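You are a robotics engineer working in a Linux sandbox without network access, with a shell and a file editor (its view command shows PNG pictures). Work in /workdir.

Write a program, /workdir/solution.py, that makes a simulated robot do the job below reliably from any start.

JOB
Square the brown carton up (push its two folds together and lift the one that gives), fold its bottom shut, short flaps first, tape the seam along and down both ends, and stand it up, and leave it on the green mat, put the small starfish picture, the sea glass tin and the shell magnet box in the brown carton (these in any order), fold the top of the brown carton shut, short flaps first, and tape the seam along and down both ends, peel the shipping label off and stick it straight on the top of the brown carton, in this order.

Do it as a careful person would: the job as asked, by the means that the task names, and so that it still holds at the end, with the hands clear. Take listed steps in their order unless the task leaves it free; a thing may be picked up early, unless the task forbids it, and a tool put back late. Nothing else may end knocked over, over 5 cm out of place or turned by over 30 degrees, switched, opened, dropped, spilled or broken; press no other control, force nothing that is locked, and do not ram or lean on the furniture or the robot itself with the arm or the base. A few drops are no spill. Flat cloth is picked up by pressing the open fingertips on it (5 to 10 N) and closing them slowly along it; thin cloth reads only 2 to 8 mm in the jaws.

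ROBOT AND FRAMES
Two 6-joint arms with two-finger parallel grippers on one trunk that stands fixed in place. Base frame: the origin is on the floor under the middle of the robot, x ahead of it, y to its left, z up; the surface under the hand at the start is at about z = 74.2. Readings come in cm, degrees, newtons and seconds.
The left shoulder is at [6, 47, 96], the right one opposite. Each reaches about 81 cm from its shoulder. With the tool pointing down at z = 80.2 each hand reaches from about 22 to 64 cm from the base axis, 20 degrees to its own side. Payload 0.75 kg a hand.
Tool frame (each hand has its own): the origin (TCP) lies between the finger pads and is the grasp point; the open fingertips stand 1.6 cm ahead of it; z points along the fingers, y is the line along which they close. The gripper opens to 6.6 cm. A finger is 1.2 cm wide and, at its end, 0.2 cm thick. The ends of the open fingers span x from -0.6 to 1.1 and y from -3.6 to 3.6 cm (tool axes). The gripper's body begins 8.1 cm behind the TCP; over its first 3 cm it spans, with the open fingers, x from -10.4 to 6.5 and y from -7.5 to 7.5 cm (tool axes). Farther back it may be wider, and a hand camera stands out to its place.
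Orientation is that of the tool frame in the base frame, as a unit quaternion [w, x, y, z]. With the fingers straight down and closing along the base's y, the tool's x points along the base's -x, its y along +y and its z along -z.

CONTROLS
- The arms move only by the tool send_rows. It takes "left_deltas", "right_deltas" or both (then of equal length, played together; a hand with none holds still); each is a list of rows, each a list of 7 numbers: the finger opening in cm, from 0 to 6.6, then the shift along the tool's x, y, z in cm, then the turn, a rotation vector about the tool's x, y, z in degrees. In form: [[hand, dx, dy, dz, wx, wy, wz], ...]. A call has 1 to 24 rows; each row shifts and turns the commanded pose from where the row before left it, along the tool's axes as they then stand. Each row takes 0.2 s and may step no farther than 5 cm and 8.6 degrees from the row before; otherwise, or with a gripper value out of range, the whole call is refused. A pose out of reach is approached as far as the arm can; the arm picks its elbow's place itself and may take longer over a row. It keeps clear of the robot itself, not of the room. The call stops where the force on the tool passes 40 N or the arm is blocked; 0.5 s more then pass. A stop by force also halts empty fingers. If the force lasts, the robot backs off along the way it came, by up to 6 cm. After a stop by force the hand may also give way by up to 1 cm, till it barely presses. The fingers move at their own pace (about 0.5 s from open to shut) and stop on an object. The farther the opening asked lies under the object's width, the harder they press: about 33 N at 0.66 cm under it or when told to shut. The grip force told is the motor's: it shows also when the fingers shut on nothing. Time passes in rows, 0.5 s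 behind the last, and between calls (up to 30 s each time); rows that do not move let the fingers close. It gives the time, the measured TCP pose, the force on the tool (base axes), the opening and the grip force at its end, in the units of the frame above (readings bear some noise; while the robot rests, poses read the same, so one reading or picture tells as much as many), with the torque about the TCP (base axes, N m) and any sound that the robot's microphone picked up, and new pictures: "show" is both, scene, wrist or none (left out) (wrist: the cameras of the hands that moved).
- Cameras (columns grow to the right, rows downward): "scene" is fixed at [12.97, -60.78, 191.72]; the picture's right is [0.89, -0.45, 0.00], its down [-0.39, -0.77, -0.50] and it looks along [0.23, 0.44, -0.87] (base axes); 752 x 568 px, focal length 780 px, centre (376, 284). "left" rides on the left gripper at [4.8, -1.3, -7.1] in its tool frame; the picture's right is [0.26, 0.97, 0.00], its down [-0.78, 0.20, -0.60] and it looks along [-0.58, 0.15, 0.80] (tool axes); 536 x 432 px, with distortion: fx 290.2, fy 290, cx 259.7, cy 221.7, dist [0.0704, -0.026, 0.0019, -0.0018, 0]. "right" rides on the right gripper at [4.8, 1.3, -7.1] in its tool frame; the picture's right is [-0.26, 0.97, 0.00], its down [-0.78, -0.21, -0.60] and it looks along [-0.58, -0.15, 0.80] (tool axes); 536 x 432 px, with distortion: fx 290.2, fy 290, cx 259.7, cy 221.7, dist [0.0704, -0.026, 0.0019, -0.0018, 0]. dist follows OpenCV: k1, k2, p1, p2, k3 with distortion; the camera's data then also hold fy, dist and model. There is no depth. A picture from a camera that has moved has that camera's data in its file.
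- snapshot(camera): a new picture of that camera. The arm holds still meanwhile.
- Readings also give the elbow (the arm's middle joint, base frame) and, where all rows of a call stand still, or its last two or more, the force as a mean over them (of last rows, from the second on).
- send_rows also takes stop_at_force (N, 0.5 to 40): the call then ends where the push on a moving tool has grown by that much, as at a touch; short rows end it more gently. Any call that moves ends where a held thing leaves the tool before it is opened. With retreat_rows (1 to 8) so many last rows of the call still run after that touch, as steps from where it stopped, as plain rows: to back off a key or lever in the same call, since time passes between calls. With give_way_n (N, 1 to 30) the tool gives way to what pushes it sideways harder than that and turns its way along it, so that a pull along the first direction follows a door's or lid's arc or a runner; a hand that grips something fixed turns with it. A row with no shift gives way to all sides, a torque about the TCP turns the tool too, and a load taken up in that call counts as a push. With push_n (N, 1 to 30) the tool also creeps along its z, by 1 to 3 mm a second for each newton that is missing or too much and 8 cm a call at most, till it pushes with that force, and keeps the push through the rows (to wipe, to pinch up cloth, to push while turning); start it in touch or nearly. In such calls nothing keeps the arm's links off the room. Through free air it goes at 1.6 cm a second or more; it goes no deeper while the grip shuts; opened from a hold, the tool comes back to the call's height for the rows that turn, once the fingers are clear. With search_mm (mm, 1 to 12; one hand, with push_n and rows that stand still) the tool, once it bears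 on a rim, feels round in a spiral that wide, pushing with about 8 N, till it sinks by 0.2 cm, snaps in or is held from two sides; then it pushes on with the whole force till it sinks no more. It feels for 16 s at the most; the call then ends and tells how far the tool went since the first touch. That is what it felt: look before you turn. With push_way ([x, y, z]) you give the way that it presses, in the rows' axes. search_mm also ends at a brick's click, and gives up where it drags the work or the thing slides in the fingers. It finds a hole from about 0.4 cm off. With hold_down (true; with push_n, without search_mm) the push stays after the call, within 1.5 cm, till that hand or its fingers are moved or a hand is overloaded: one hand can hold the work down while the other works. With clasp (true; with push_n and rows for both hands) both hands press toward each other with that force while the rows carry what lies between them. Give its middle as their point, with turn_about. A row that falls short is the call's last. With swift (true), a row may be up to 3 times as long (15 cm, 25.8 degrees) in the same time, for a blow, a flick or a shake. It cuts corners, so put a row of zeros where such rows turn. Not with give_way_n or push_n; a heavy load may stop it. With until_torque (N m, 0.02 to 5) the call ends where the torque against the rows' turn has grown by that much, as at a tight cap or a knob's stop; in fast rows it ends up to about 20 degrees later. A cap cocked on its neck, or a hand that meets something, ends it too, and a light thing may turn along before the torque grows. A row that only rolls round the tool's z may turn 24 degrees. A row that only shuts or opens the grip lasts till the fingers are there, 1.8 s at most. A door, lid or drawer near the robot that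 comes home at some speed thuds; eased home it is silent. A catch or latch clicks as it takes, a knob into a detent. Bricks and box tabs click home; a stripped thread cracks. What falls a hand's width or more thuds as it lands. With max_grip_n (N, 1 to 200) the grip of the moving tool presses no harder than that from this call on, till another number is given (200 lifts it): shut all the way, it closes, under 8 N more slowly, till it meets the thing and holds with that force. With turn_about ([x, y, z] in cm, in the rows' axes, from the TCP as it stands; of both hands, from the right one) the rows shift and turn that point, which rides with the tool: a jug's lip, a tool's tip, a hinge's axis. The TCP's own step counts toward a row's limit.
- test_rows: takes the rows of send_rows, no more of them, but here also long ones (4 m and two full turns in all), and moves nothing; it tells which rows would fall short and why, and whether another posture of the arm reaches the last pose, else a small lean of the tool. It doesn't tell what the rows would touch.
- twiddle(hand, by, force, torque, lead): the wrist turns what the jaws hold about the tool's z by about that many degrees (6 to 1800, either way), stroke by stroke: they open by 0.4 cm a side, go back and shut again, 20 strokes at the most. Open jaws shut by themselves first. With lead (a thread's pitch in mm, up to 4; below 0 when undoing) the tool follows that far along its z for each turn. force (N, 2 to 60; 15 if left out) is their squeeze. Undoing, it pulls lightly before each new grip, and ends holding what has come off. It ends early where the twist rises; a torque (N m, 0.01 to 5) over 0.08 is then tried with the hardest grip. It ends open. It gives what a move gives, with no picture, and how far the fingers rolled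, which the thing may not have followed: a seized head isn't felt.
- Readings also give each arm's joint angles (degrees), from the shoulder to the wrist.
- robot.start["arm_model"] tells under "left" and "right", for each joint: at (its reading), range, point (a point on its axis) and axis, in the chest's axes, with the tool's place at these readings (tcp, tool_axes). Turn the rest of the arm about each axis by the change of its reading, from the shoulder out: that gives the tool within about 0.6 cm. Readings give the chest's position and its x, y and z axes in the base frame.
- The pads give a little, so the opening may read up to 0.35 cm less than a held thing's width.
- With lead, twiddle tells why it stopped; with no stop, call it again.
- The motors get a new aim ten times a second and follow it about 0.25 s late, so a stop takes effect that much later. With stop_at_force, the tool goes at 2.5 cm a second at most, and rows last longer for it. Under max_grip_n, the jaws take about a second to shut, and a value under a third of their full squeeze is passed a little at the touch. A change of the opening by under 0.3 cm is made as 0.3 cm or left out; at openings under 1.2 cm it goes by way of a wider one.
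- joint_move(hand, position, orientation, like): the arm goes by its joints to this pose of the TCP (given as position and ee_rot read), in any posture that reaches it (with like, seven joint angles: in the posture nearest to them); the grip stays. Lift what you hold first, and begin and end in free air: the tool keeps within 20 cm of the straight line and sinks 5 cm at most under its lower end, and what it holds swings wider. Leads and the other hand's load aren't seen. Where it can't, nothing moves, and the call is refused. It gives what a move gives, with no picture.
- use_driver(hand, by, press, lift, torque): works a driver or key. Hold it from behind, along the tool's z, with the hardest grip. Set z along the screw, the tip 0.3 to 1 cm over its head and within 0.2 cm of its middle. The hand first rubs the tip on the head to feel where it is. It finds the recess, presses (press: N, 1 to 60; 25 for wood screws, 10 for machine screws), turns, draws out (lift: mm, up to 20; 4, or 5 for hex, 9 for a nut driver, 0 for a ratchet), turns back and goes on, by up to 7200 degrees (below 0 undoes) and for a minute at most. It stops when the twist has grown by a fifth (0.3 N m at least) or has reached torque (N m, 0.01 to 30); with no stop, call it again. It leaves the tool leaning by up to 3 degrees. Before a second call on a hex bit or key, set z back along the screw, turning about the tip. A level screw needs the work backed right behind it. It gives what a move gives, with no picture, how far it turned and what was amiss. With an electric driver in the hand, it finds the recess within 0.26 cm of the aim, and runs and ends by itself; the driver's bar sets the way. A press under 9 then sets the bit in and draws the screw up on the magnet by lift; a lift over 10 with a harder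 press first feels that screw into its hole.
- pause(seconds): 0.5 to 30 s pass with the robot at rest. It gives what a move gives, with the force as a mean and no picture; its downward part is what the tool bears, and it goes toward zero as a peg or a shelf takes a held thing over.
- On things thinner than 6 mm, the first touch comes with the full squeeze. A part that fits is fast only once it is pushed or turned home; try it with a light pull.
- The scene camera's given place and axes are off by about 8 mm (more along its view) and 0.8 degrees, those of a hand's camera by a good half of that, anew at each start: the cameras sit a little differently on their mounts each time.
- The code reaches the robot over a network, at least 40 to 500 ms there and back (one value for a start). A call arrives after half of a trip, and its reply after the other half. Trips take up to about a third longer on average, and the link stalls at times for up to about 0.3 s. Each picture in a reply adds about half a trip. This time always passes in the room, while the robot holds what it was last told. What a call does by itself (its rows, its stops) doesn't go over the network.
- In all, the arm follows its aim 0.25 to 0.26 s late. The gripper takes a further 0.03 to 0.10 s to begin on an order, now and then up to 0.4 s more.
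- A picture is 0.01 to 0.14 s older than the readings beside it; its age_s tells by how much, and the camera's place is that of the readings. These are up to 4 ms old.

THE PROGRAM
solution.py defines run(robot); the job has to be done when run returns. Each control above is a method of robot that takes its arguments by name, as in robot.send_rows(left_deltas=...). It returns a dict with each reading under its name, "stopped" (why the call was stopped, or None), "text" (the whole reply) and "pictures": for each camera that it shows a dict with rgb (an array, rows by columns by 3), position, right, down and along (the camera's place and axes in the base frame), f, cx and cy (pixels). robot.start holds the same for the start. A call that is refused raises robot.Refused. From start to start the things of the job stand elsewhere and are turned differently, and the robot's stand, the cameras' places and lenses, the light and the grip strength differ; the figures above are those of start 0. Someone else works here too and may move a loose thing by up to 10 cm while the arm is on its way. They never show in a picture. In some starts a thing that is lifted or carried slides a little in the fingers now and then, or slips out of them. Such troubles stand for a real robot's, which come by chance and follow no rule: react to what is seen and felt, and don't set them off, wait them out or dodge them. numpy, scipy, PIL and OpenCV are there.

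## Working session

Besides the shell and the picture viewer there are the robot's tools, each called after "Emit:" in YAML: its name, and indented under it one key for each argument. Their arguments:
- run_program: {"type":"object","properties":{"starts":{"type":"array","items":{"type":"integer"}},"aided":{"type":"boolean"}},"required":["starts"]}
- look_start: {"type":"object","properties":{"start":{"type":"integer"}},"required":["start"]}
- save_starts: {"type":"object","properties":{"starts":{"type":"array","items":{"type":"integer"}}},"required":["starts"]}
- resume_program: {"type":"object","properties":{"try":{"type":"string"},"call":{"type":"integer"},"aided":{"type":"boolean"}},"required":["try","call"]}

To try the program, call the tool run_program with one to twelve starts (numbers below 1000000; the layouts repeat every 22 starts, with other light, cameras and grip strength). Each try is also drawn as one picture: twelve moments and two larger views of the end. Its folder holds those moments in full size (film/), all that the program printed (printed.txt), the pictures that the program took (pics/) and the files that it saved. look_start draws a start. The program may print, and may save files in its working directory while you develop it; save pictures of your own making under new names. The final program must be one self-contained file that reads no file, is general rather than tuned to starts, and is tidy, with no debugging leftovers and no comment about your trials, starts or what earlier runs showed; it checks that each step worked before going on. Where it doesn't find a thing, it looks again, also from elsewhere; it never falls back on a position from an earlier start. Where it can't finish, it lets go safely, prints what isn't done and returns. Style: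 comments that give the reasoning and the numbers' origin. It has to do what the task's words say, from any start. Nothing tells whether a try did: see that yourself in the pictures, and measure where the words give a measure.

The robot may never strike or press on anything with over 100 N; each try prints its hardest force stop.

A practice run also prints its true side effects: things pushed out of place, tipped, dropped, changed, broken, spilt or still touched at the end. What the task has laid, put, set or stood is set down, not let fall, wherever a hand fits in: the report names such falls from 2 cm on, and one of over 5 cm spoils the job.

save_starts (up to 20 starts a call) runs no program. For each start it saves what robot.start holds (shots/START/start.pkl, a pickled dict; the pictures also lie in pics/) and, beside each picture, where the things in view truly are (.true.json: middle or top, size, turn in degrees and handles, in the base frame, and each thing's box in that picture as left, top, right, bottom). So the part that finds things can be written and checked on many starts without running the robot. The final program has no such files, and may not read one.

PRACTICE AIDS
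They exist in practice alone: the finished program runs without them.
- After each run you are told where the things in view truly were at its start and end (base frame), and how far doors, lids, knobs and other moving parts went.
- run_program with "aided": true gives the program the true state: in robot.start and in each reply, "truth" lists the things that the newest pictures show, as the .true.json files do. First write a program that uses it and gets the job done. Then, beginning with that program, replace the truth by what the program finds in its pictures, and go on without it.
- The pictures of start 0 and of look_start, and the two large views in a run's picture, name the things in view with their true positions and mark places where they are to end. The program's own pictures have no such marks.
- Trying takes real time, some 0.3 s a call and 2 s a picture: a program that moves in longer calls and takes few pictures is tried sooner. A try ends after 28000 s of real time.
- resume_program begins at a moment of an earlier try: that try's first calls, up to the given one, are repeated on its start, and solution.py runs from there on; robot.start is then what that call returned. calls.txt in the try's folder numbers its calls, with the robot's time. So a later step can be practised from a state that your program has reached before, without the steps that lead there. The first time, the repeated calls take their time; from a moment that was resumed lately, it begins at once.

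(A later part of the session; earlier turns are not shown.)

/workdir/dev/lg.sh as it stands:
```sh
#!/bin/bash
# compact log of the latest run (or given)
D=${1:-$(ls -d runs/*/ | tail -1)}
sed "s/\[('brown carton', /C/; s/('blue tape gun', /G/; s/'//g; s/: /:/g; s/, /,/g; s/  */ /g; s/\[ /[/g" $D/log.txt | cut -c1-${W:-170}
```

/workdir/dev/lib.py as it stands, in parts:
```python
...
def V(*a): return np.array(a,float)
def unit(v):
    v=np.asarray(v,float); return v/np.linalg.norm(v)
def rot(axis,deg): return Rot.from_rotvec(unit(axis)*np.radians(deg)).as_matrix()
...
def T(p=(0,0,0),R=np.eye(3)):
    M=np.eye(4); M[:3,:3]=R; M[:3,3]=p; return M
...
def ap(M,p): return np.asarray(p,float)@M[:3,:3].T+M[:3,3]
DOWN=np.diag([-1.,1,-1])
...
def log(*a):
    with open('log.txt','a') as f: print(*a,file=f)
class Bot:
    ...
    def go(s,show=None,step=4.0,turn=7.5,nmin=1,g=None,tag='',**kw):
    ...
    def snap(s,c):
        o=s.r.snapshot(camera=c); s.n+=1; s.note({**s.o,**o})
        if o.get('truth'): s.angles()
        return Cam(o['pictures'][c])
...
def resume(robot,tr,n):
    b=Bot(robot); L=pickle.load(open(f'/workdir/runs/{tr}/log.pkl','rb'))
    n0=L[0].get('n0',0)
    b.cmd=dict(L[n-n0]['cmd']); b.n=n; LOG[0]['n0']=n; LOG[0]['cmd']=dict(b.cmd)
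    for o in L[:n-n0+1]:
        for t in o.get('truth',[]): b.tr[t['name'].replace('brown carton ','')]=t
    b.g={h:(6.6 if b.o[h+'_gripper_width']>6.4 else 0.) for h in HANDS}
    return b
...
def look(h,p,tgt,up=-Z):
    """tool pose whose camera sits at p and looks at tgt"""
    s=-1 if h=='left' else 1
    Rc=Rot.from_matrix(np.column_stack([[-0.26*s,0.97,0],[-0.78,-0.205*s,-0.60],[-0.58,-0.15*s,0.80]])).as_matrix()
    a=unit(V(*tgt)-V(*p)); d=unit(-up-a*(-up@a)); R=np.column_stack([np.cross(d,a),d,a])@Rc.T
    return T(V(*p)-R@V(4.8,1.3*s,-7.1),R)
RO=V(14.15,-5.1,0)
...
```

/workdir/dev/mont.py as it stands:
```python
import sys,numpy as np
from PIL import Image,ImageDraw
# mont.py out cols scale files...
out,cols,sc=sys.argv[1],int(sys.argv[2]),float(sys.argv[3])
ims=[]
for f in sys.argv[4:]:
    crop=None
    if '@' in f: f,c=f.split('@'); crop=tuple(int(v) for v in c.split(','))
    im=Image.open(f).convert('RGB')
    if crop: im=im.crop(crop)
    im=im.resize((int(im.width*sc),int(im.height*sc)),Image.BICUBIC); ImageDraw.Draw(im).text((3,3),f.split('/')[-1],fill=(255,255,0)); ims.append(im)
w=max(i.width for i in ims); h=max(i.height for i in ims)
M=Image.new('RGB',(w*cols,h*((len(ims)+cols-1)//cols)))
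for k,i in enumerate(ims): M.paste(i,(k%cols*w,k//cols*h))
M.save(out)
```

Emit:
resume_program:
  try: "008_start7"
  call: 8
  aided: true

```text
start 7: the program ran to its end; ended at 41 s after 24 calls; force stops 0; side effects: order gun is still touched; picture: runs/011_start7/film.png
truly, at the start (base frame, cm): brown carton middle [47.6, -3.5, 74.4], turned -98.0 degrees; green mat top [47.8, -6.5, 74.2], turned -90.0 degrees; small starfish picture middle [34.0, 24.7, 75.6], turned -88.0 degrees; brown carton inside top [43.4, -2.9, 82.0], turned -98.0 degrees; sea glass tin middle [33.1, 36.7, 75.8], turned 51.0 degrees; shell magnet box middle [43.6, 24.9, 75.6], turned -105.0 degrees; shipping label middle [67.3, 18.4, 81.5], turned -74.0 degrees; brown carton left bottom flap middle [39.9, 1.1, 75.0], turned to 0.0 degrees (shut 90.0, open 0.0); brown carton back bottom flap middle [37.0, -17.1, 75.3], turned to 0.0 degrees (shut 90.0, open 0.0); brown carton front bottom flap middle [39.0, -2.3, 74.4], turned to 0.0 degrees (shut 90.0, open 0.0); brown carton right bottom flap middle [36.9, -20.7, 74.6], turned to -0.0 degrees (shut 90.0, open 0.0); brown carton left wall middle [48.1, 0.0, 75.0], turned to 2.0 degrees (shut 90.0, open 0.0); brown carton back wall middle [45.5, -18.3, 75.3], turned to 178.0 degrees (shut 90.0, open 0.0); brown carton right wall middle [45.0, -21.8, 74.6], turned to 2.0 degrees (shut 90.0, open 0.0); brown carton left top flap middle [56.2, -1.1, 75.0], turned to 0.0 degrees (shut 90.0, open 0.0); label feeder middle [69.8, 19.1, 77.7], turned -74.0 degrees
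truly, at the end (base frame, cm): brown carton middle [47.6, -3.5, 74.4], turned -98.0 degrees; green mat top [47.8, -6.5, 74.2], turned -90.0 degrees; small starfish picture middle [34.0, 24.7, 75.6], turned -88.0 degrees; brown carton inside top [43.4, -2.9, 82.0], turned -98.0 degrees; sea glass tin middle [33.1, 36.7, 75.8], turned 51.0 degrees; shell magnet box middle [43.6, 24.9, 75.6], turned -105.0 degrees; shipping label middle [67.3, 18.4, 81.5], turned -74.0 degrees; blue tape gun middle [44.5, -15.3, 94.1], turned -131.0 degrees; brown carton left bottom flap middle [39.9, 1.1, 75.0], turned to 0.0 degrees (shut 90.0, open 0.0); brown carton front bottom flap middle [39.0, -2.3, 74.4], turned to 0.0 degrees (shut 90.0, open 0.0); brown carton left wall middle [48.1, 0.0, 75.0], turned to 2.0 degrees (shut 90.0, open 0.0); brown carton back wall middle [45.5, -18.3, 75.3], turned to 178.0 degrees (shut 90.0, open 0.0); brown carton back top flap middle [54.1, -19.5, 75.3], turned to 0.0 degrees (shut 90.0, open 0.0); brown carton right wall middle [45.0, -21.8, 74.6], turned to 2.0 degrees (shut 90.0, open 0.0); brown carton back bottom flap middle [37.0, -17.1, 75.3], turned to 0.0 degrees (shut 90.0, open 0.0); brown carton right top flap middle [53.2, -22.9, 74.6], turned to 0.0 degrees (shut 90.0, open 0.0)
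truly, parts that move: brown carton left bottom flap turns from 90 (shut) to 0 (open) degrees: 0 at the start, 0 to 0 on the way, 0 at the end; brown carton back bottom flap turns from 90 (shut) to 0 (open) degrees: 0 at the start, 0 to 0 on the way, 0 at the end; brown carton front bottom flap turns from 90 (shut) to 0 (open) degrees: 0 at the start, 0 to 0 on the way, 0 at the end; brown carton right bottom flap turns from 90 (shut) to 0 (open) degrees: -0 at the start, -0 to 0.1 on the way, 0.1 at the end; brown carton left wall turns from 90 (shut) to 0 (open) degrees: 2 at the start, 2 to 2 on the way, 2 at the end; brown carton back wall turns from 90 (shut) to 0 (open) degrees: 178 at the start, 178 to 178 on the way, 178 at the end; brown carton right wall turns from 90 (shut) to 0 (open) degrees: 2 at the start, 2 to 2 on the way, 2 at the end; brown carton left top flap turns from 90 (shut) to 0 (open) degrees: 0 at the start, 0 to 0 on the way, 0 at the end
```

```bash
cd /workdir; W=200 dev/lg.sh | sed 's/^ {[a-z]*[wf]:[^}]*}//' | uniq | tail -16; D=$(ls -d runs/*/ | tail -1)pics; python3 dev/mont.py tmp/m.png 3 2 $(ls $D/*_left.png | tail -3 | sed 's/$/@130,130,400,330/') $(ls $D/*_scene.png | tail -3 | sed 's/$/@280,270,550,500/')
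```

```text
{name:blue tape gun,centre:[39.6,-23.7,101.1],size:[30.7,12.5,5.8],yaw:-128.0,tilt:89,foot_top_z:[84.7,117.4],handles:[[41.7,-20.9,109.9]]}
11 r p [41.33 -21.39 101.57] e [-0.28 -0.05 0.23] [1.3 0.2 -0.8] F [0.2,0.4,-3.2] g 2.15 q [57 15 93 -52 82 -84] 
12 r p [41.41 -21.3 96.63] e [-0.2 0.04 0.29] [1.3 0.2 -1. ] F [-1.9,0.1,-2.8] g 2.15 q [57 19 98 -53 78 -77] 
 C[47.6,-3.5,74.4],-98.0,0),G[39.9,-23.7,91.8],-125.0,89)]
15 r p [41.73 -21.3 96.01] e [0.12 0.04 1.37] [0.6 -0.9 -0.2] F [-1.6,-1.6,8.6] g 2.15 q [57 20 99 -55 76 -76] 
 C[47.6,-3.5,74.8],-98.0,2),G[40.3,-23.7,91.2],-124.0,89)]
18 r p [43.34 -19.11 96.09] e [0.23 -0.37 1.45] [0. -1.1 0.2] F [-2.7,-4.1,9.6] g 2.15 q [57 24 91 -55 78 -79] 
 C[47.6,-3.5,74.8],-98.0,2),G[41.7,-21.5,91.3],-125.0,89)]
21 r p [44.84 -16.54 96.19] e [0.23 -0.4 1.55] [0.1 -1.2 0.3] F [-1.7,-4.2,9.7] g 2.15 q [57 30 82 -55 80 -82] 
 C[47.6,-3.5,74.8],-98.0,2),G[43.2,-19.0,91.4],-125.0,89)]
24 r p [46.95 -13.01 96.37] e [0.34 -0.33 1.73] [0.3 -1.4 0. ] F [-2.2,-5.1,9.5] g 2.15 q [57 38 68 -54 84 -86] 
 C[47.6,-3.5,74.4],-98.0,0),G[45.2,-15.4,91.5],-125.0,89)]
27 r p [46.53 -12.9 97. ] e [-0.08 -0.22 -0.64] [0.3 0.5 -0.7] F [-2.3,-3.3,-5.2] g 2.15 q [57 38 66 -52 86 -89] 
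 C[47.6,-3.5,74.4],-98.0,0),G[44.6,-15.3,92.2],-131.0,88)]
30 r p [46.58 -12.81 98.88] e [-0.03 -0.13 -1.76] [-0.8 1.2 -0.5] F [-0.2,-0.5,-5.7] g 2.15 q [57 37 62 -52 89 -93] 
 C[47.6,-3.5,74.4],-98.0,0),G[44.5,-15.3,94.1],-131.0,88)]
```

View /workdir/tmp/m.png

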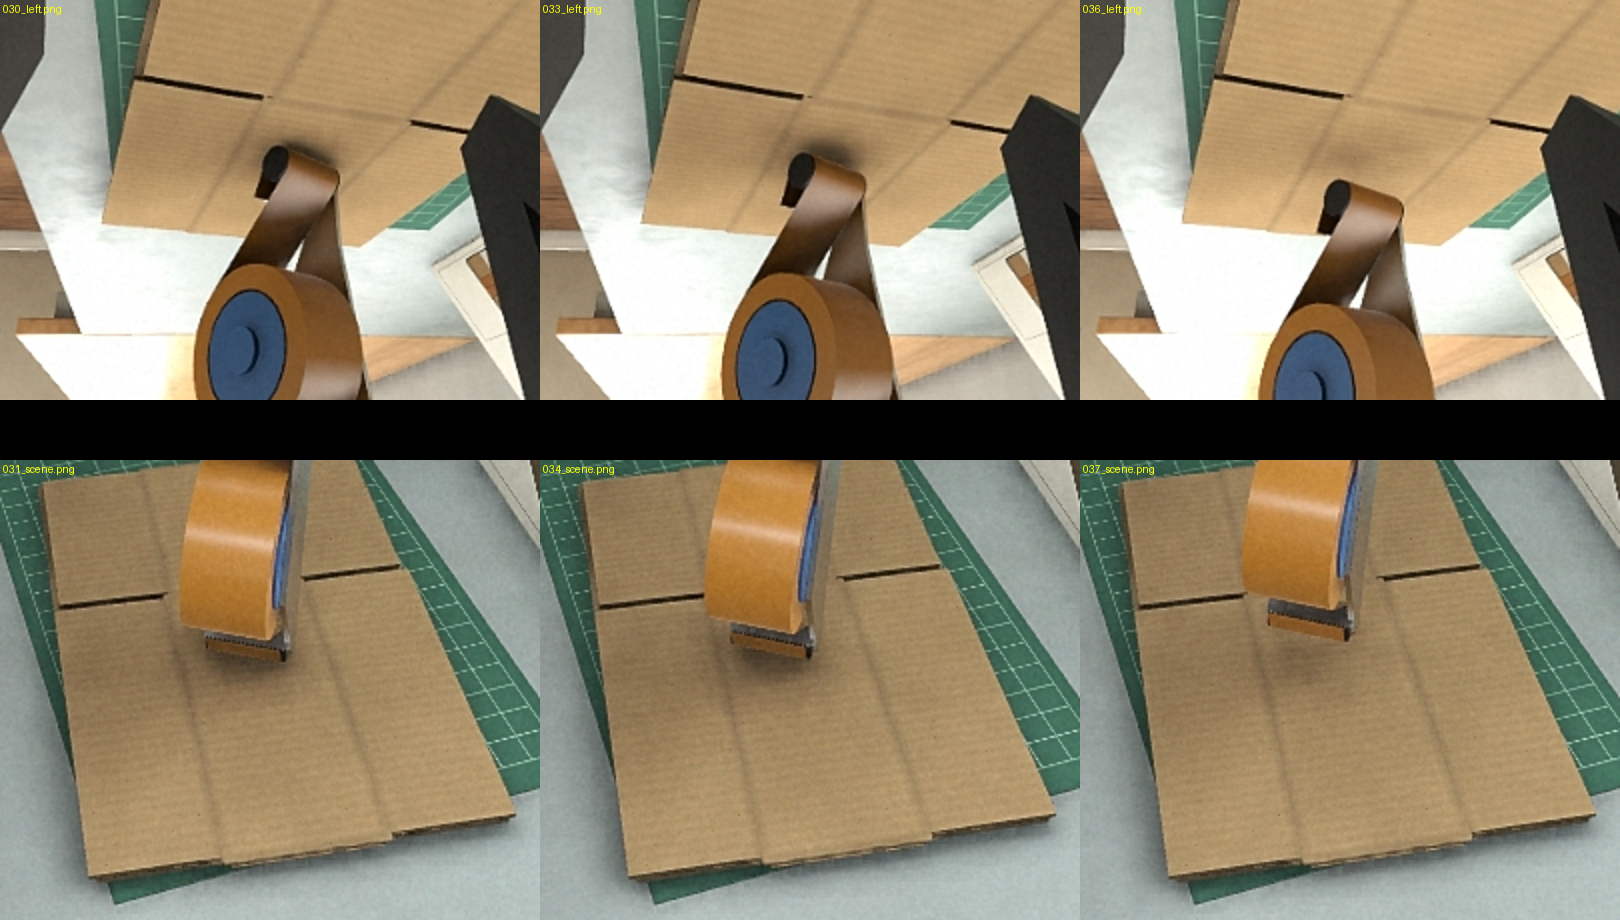

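```bash
cd /workdir
cat > dev/e5.py <<'E'
def run(robot):
    b=resume(robot,'011_start7',11)
    H=T([-5.5,-1.7,-0.3],rot(Y,-38)@DOWN)@T([0,0,0.5])
    def gun(p,head,phi):
        t=rot(Z,head)@X; R=np.column_stack([-Z,-t,np.cross(-Z,-t)])@rot(Z,-phi)
        return T(np.asarray(p)-R@RO,R)@H
    hd=60
    t=rot(Z,hd)@X; p=V(41,-21,75.5+1.2)
    def pic():
        b.snap('left'); b.snap('scene')
    b.go(left=look('left',[40,30,100],[44,-15,78],-Z))
    b.go(right=gun(p+Z*4,hd,38),step=1,turn=4)
    b.go(right=gun(p-Z*1.7,hd,38),step=0.5); pic()
    p=p-Z*1.7
    b.go(right=gun(p+t*3,hd,30),step=0.5,turn=2); pic()
    b.go(right=gun(p+t*8,hd,0),step=0.5,turn=2); pic()
    b.go(right=gun(p+t*8,hd,-40),step=0.5,turn=2); pic()
    b.go(right=gun(p+t*0,hd,-40),step=0.5,turn=2); pic()
    b.go(right=gun(p+Z*7,hd,-40),step=0.5,turn=2); pic()
E
cat dev/lib.py dev/e5.py > solution.py; python3 - <<'E'
import sys; sys.path.insert(0,'/workdir/dev')
from lib import *
t=rot(Z,60)@X
for phi in (-30,30): print(phi,(np.column_stack([-Z,-t,np.cross(-Z,-t)])@rot(Z,-phi)).T@-Z)
E
```

```text
-30 [ 0.87 -0.5   0.  ]
30 [0.87 0.5  0.  ]
```

Emit:
resume_program:
  try: "011_start7"
  call: 11
  aided: true

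```text
start 7: the program ran to its end; ended at 58 s after 22 calls; force stops 0; side effects: order gun is still touched; picture: runs/012_start7/film.png
truly, at the start (base frame, cm): brown carton middle [47.6, -3.5, 74.4], turned -98.0 degrees; green mat top [47.8, -6.5, 74.2], turned -90.0 degrees; small starfish picture middle [34.0, 24.7, 75.6], turned -88.0 degrees; brown carton inside top [43.4, -2.9, 82.0], turned -98.0 degrees; sea glass tin middle [33.1, 36.7, 75.8], turned 51.0 degrees; shell magnet box middle [43.6, 24.9, 75.6], turned -105.0 degrees; shipping label middle [67.3, 18.4, 81.5], turned -74.0 degrees; brown carton left bottom flap middle [39.9, 1.1, 75.0], turned to 0.0 degrees (shut 90.0, open 0.0); brown carton back bottom flap middle [37.0, -17.1, 75.3], turned to 0.0 degrees (shut 90.0, open 0.0); brown carton front bottom flap middle [39.0, -2.3, 74.4], turned to 0.0 degrees (shut 90.0, open 0.0); brown carton right bottom flap middle [36.9, -20.7, 74.6], turned to -0.0 degrees (shut 90.0, open 0.0); brown carton left wall middle [48.1, 0.0, 75.0], turned to 2.0 degrees (shut 90.0, open 0.0); brown carton back wall middle [45.5, -18.3, 75.3], turned to 178.0 degrees (shut 90.0, open 0.0); brown carton right wall middle [45.0, -21.8, 74.6], turned to 2.0 degrees (shut 90.0, open 0.0); brown carton left top flap middle [56.2, -1.1, 75.0], turned to 0.0 degrees (shut 90.0, open 0.0); label feeder middle [69.8, 19.1, 77.7], turned -74.0 degrees
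truly, at the end (base frame, cm): brown carton middle [47.6, -3.5, 74.4], turned -98.0 degrees; green mat top [47.8, -6.5, 74.2], turned -90.0 degrees; small starfish picture middle [34.0, 24.7, 75.6], turned -88.0 degrees; brown carton inside top [43.4, -2.9, 82.0], turned -98.0 degrees; sea glass tin middle [33.1, 36.7, 75.8], turned 51.0 degrees; shell magnet box middle [43.6, 24.9, 75.6], turned -105.0 degrees; shipping label middle [67.3, 18.4, 81.5], turned -74.0 degrees; blue tape gun middle [40.7, -20.3, 92.9], turned -137.0 degrees; brown carton back wall middle [45.5, -18.3, 75.3], turned to 178.0 degrees (shut 90.0, open 0.0); brown carton right wall middle [45.0, -21.8, 74.6], turned to 2.0 degrees (shut 90.0, open 0.0); brown carton back bottom flap middle [37.0, -17.1, 75.3], turned to 0.3 degrees (shut 90.0, open 0.0); brown carton right bottom flap middle [36.9, -20.6, 74.6], turned to 0.1 degrees (shut 90.0, open 0.0); brown carton back top flap middle [54.1, -19.5, 75.3], turned to 0.0 degrees (shut 90.0, open 0.0); brown carton right top flap middle [53.2, -22.9, 74.6], turned to 0.0 degrees (shut 90.0, open 0.0); brown carton front bottom flap middle [39.0, -2.3, 74.4], turned to 0.1 degrees (shut 90.0, open 0.0); brown carton left wall middle [48.1, 0.0, 75.0], turned to 2.0 degrees (shut 90.0, open 0.0)
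truly, parts that move: brown carton left bottom flap turns from 90 (shut) to 0 (open) degrees: 0 at the start, 0 to 0 on the way, 0 at the end; brown carton back bottom flap turns from 90 (shut) to 0 (open) degrees: 0 at the start, 0 to 0.3 on the way, 0.3 at the end; brown carton front bottom flap turns from 90 (shut) to 0 (open) degrees: 0 at the start, 0 to 0.1 on the way, 0.1 at the end; brown carton right bottom flap turns from 90 (shut) to 0 (open) degrees: -0 at the start, -0 to 0.1 on the way, 0.1 at the end; brown carton left wall turns from 90 (shut) to 0 (open) degrees: 2 at the start, 2 to 2 on the way, 2 at the end; brown carton back wall turns from 90 (shut) to 0 (open) degrees: 178 at the start, 178 to 178 on the way, 178 at the end; brown carton right wall turns from 90 (shut) to 0 (open) degrees: 2 at the start, 2 to 2 on the way, 2 at the end; brown carton left top flap turns from 90 (shut) to 0 (open) degrees: 0 at the start, 0 to 0 on the way, 0 at the end
```

```bash
cd /workdir; W=200 dev/lg.sh | sed 's/^ {[a-z]*[wf]:[^}]*}//' | uniq | tail -16; D=$(ls -d runs/*/ | tail -1)pics; python3 dev/mont.py tmp/m.png 3 1.6 $(ls $D/*_scene.png | tail -6 | sed 's/$/@250,230,580,500/')
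```

```text
 C[47.6,-3.5,74.8],-98.0,2),G[36.3,-30.8,84.1],61.0,91)]
17 r p [36.76 -30.03 90.76] e [-0.03 -0.36 0.71] [2.1 -1. -1.3] F [-5.0,-4.6,4.7] g 2.15 q [54 2 144 -91 49 -4] 
 C[47.6,-3.5,74.8],-98.0,2),G[38.1,-28.0,85.7],62.0,89)]
20 r p [42.68 -19.94 94.94] e [0.2 -0.11 1.46] [2.7 -2.2 -1.3] F [-2.9,-4.3,8.3] g 2.22 q [57 18 104 -61 65 -56] 
21 r p [44.08 -17.59 95.73] e [0.18 -0.23 1.39] [2. -1.8 -1.1] F [-1.8,-2.9,7.8] g 2.22 q [57 24 93 -57 71 -67] 
 C[47.6,-3.5,74.4],-98.0,0),G[43.4,-18.7,90.4],62.0,90)]
!! right hand out of reach,approached as far as the arm can:row 20 (row 20:joint 2 at its end (1 is at the shoulder); short by 0.4 cm and 1.0 degrees)
24 r p [48.77 -9.25 95.32] e [-1.01 -2.07 3.06] [7.6 -4. 0.2] F [-3.6,-5.9,1.7] g 2.22 q [58 67 16 -57 108 -120] 
!! right hand out of reach,approached as far as the arm can:row 1 (row 1:joint 2 at its end (1 is at the shoulder); short by 0.5 cm and 1.0 degrees)
25 r p [48.75 -9.19 95.44] e [-1.77 -3.28 3.44] [12.2 -6.6 -0. ] F [-2.9,-6.3,1.3] g 2.15 q [58 66 16 -57 108 -119] 
 C[47.6,-3.5,74.5],-98.0,1),G[45.3,-13.2,91.5],-124.0,90)]
28 r p [44.8 -16. 90.76] e [-1.72 -3.16 -1.24] [6.4 -2.5 2.1] F [2.5,4.7,6.3] g 2.44 q [58 44 70 -54 92 -100] 
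 C[47.6,-3.5,74.8],-98.0,2),G[41.3,-20.0,89.4],-135.0,75)]
31 r p [43.98 -16.99 95.78] e [-2.54 -4.15 -3.22] [8.3 -3.8 -0.4] F [1.5,2.0,-6.4] g 2.15 q [57 38 71 -53 96 -101] 
 C[47.6,-3.5,74.4],-98.0,0),G[40.7,-20.3,92.8],-137.0,82)]
 C[47.6,-3.5,74.4],-98.0,0),G[40.7,-20.3,92.9],-137.0,82)]
```

View /workdir/tmp/m.png

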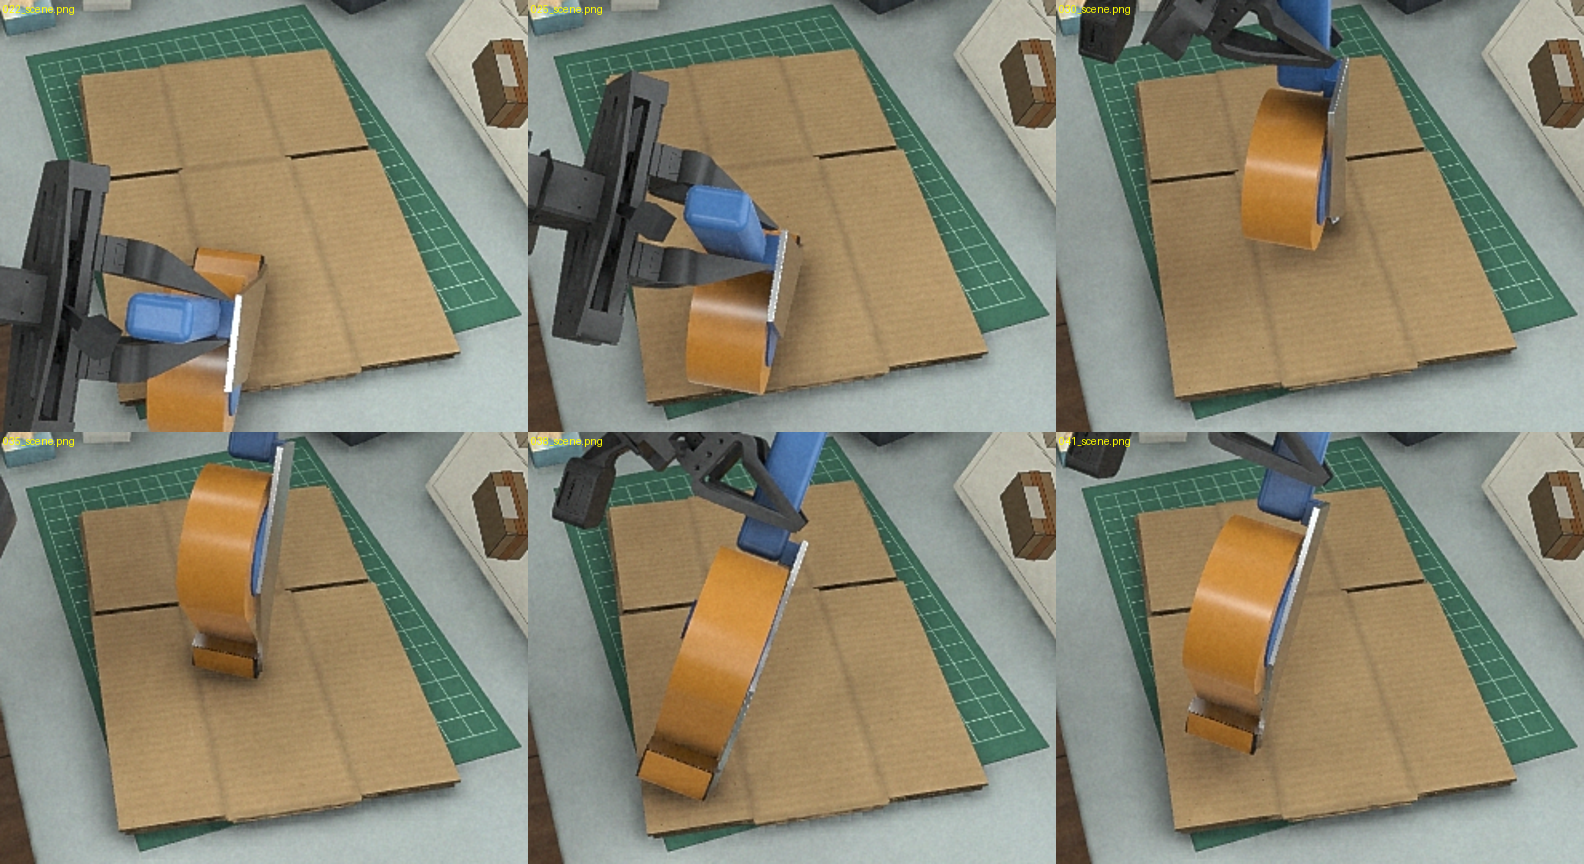

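```bash
cd /workdir; cat > dev/e5.py <<'E'
def run(robot):
    b=resume(robot,'008_start7',8)
    H=T([-5.5,-1.7,-0.3],rot(Y,-38)@DOWN)@T([0,0,0.5])
    def gun(p,head,phi):
        t=rot(Z,head)@X; R=np.column_stack([-Z,-t,np.cross(-Z,-t)])@rot(Z,-phi)
        return T(np.asarray(p)-R@RO,R)@H
    hd=172
    t=rot(Z,hd)@X; p=V(48.1,0,75.2+1.2)-t*1
    def pic():
        b.snap('scene'); g=b.tr['blue tape gun']; f=V(*g['centre'])-g['handles'][0]; l=-t; l=unit(l-f*(l@f)/(f@f))
        R=np.column_stack([unit(f),l,np.cross(unit(f),l)])@rot(Z,-10.04); r=ap(T(g['centre'],R),RO); log('roller',r); return r
    b.go(left=T([36,35,100],DOWN))
    b.go(right=gun(p+Z*10,hd,-15),step=3,turn=5)
    b.go(right=gun(p+Z*3,hd,-15),step=1); r=pic(); p[:2]-=(r-p)[:2]
    b.go(right=gun(p+Z*3,hd,-15),step=1); pic()
    b.go(right=gun(p-Z*1.5,hd,-15),step=0.5); pic()
    p=p-Z*1.5
    b.go(right=gun(p+t*4,hd,-15),step=0.5,turn=2); pic()
    b.go(right=gun(p+t*9,hd,-15),step=0.5,turn=2); pic()
    b.go(right=gun(p+t*9+Z*7,hd,-15),step=0.5,turn=2); pic()
    b.go(left=look('left',[50,20,90],[46,0,77],-Z),show='wrist')
E
cat dev/lib.py dev/e5.py > solution.py
```

```text
(no output)
```

Emit:
resume_program:
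  try: "008_start7"
  call: 8
  aided: true

```text
start 7: the program ran to its end; ended at 41 s after 15 calls; force stops 0; side effects: order gun is still touched; picture: runs/013_start7/film.png
truly, at the start (base frame, cm): brown carton middle [47.6, -3.5, 74.4], turned -98.0 degrees; green mat top [47.8, -6.5, 74.2], turned -90.0 degrees; small starfish picture middle [34.0, 24.7, 75.6], turned -88.0 degrees; brown carton inside top [43.4, -2.9, 82.0], turned -98.0 degrees; sea glass tin middle [33.1, 36.7, 75.8], turned 51.0 degrees; shell magnet box middle [43.6, 24.9, 75.6], turned -105.0 degrees; shipping label middle [67.3, 18.4, 81.5], turned -74.0 degrees; brown carton left bottom flap middle [39.9, 1.1, 75.0], turned to 0.0 degrees (shut 90.0, open 0.0); brown carton back bottom flap middle [37.0, -17.1, 75.3], turned to 0.0 degrees (shut 90.0, open 0.0); brown carton front bottom flap middle [39.0, -2.3, 74.4], turned to 0.0 degrees (shut 90.0, open 0.0); brown carton right bottom flap middle [36.9, -20.7, 74.6], turned to -0.0 degrees (shut 90.0, open 0.0); brown carton left wall middle [48.1, 0.0, 75.0], turned to 2.0 degrees (shut 90.0, open 0.0); brown carton back wall middle [45.5, -18.3, 75.3], turned to 178.0 degrees (shut 90.0, open 0.0); brown carton right wall middle [45.0, -21.8, 74.6], turned to 2.0 degrees (shut 90.0, open 0.0); brown carton left top flap middle [56.2, -1.1, 75.0], turned to 0.0 degrees (shut 90.0, open 0.0); label feeder middle [69.8, 19.1, 77.7], turned -74.0 degrees
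truly, at the end (base frame, cm): brown carton middle [47.6, -3.5, 74.4], turned -98.0 degrees; green mat top [47.8, -6.5, 74.2], turned -90.0 degrees; small starfish picture middle [34.0, 24.7, 75.6], turned -88.0 degrees; brown carton inside top [43.4, -2.9, 82.0], turned -98.0 degrees; sea glass tin middle [33.1, 36.7, 75.8], turned 51.0 degrees; shell magnet box middle [43.6, 24.9, 75.6], turned -105.0 degrees; shipping label middle [67.3, 18.4, 81.5], turned -74.0 degrees; blue tape gun middle [41.7, 1.6, 92.5], turned -18.0 degrees; brown carton left wall middle [48.1, 0.0, 75.0], turned to 2.0 degrees (shut 90.0, open 0.0); brown carton left bottom flap middle [39.9, 1.1, 75.0], turned to 0.3 degrees (shut 90.0, open 0.0); brown carton left top flap middle [56.2, -1.1, 75.0], turned to 0.0 degrees (shut 90.0, open 0.0); brown carton front bottom flap middle [39.0, -2.3, 74.4], turned to 0.0 degrees (shut 90.0, open 0.0); brown carton front top flap middle [56.1, -4.7, 74.4], turned to 0.1 degrees (shut 90.0, open 0.0); label feeder middle [69.8, 19.1, 77.7], turned -74.0 degrees; brown carton back bottom flap middle [37.0, -17.1, 75.3], turned to 0.0 degrees (shut 90.0, open 0.0); brown carton back wall middle [45.5, -18.3, 75.3], turned to 178.0 degrees (shut 90.0, open 0.0)
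truly, parts that move: brown carton left bottom flap turns from 90 (shut) to 0 (open) degrees: 0 at the start, 0 to 0.3 on the way, 0.3 at the end; brown carton back bottom flap turns from 90 (shut) to 0 (open) degrees: 0 at the start, 0 to 0 on the way, 0 at the end; brown carton front bottom flap turns from 90 (shut) to 0 (open) degrees: 0 at the start, 0 to 0.1 on the way, 0 at the end; brown carton right bottom flap turns from 90 (shut) to 0 (open) degrees: -0 at the start, -0 to -0 on the way, -0 at the end; brown carton left wall turns from 90 (shut) to 0 (open) degrees: 2 at the start, 2 to 2 on the way, 2 at the end; brown carton back wall turns from 90 (shut) to 0 (open) degrees: 178 at the start, 178 to 178 on the way, 178 at the end; brown carton right wall turns from 90 (shut) to 0 (open) degrees: 2 at the start, 2 to 2 on the way, 2 at the end; brown carton left top flap turns from 90 (shut) to 0 (open) degrees: 0 at the start, 0 to 0 on the way, 0 at the end
```

```bash
cd /workdir; W=200 dev/lg.sh | sed 's/^ {[a-z]*[wf]:[^}]*}//' | uniq | tail -22; D=$(ls -d runs/*/ | tail -1)pics; python3 dev/mont.py tmp/m.png 3 1.6 $(ls $D/*_scene.png | tail -2 | sed 's/$/@250,130,580,400/') $(ls $D/*_left.png | tail -1)@100,50,430,320
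```

```text
9 l p [36.32 34.75 99.58] e [0.32 -0.25 -0.42] [0.2 0.6 0. ] F [2.7,-0.8,-0.3] g 6.59 q [22 -4 107 0 78 22] 
10 r p [47.21 0.45 105.53] e [-0.27 -0.34 -0.43] [-0.6 1.2 0. ] F [-3.7,-3.0,-5.2] g 2.15 q [42 26 68 36 42 115] 
11 r p [47.39 0.64 99.15] e [-0.09 -0.15 0.19] [0.1 0.7 -0.1] F [-0.9,-0.3,-2.5] g 2.15 q [42 29 77 46 33 103] 
 C[47.6,-3.5,74.4],-98.0,0),G[50.1,-0.6,93.2],-22.0,86)]
roller [48.71 -1.19 78.24]
13 r p [47.7 1.45 98.57] e [-0.16 -0.39 -0.39] [-0.2 0.9 -0.3] F [-3.7,-3.6,-4.5] g 2.15 q [42 31 75 44 33 105] 
 C[47.6,-3.5,74.4],-98.0,0),G[50.4,0.2,92.6],-24.0,85)]
roller [48.79 -0.55 77.66]
15 r p [47.99 2.04 97.07] e [0.13 0.2 2.61] [2.1 -1.2 -0.2] F [0.3,-0.7,10.1] g 2.15 q [43 32 77 53 29 95] 
 C[47.6,-3.5,74.4],-98.0,0),G[50.8,1.1,91.3],-14.0,87)]
roller [49.92 0.85 76.29]
17 r p [44.63 2.46 96.71] e [0.73 0.06 2.25] [1.5 -3. 0.5] F [4.8,1.8,10.4] g 2.18 q [46 28 84 56 23 91] 
 C[47.6,-3.5,74.4],-98.0,0),G[47.8,1.6,91.3],-13.0,87)]
roller [48.12 1.35 76.26]
19 r p [39.75 3.23 96.45] e [0.8 0.14 1.99] [1.2 -3.4 0.6] F [4.5,2.1,11.0] g 2.22 q [51 24 92 58 18 90] 
 C[47.6,-3.5,74.4],-98.0,0),G[43.0,2.3,91.3],-12.0,87)]
roller [43.74 1.85 76.28]
21 r p [38.92 2.9 98.05] e [-0.03 -0.19 -3.41] [-2.6 2.5 -0.3] F [0.6,1.2,-6.0] g 2.18 q [52 23 88 38 26 115] 
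 C[47.6,-3.5,74.4],-98.0,0),G[41.7,1.5,92.2],-19.0,87)]
roller [40.45 0.91 77.22]
23 l p [48.55 13.15 85.38] e [-0.08 0.18 0.26] [0.1 0.1 0.4] F [-4.1,2.0,0.6] g 6.59 q [32 40 72 22 62 -94] 
 C[47.6,-3.5,74.4],-98.0,0),G[41.7,1.6,92.5],-18.0,87)]
```

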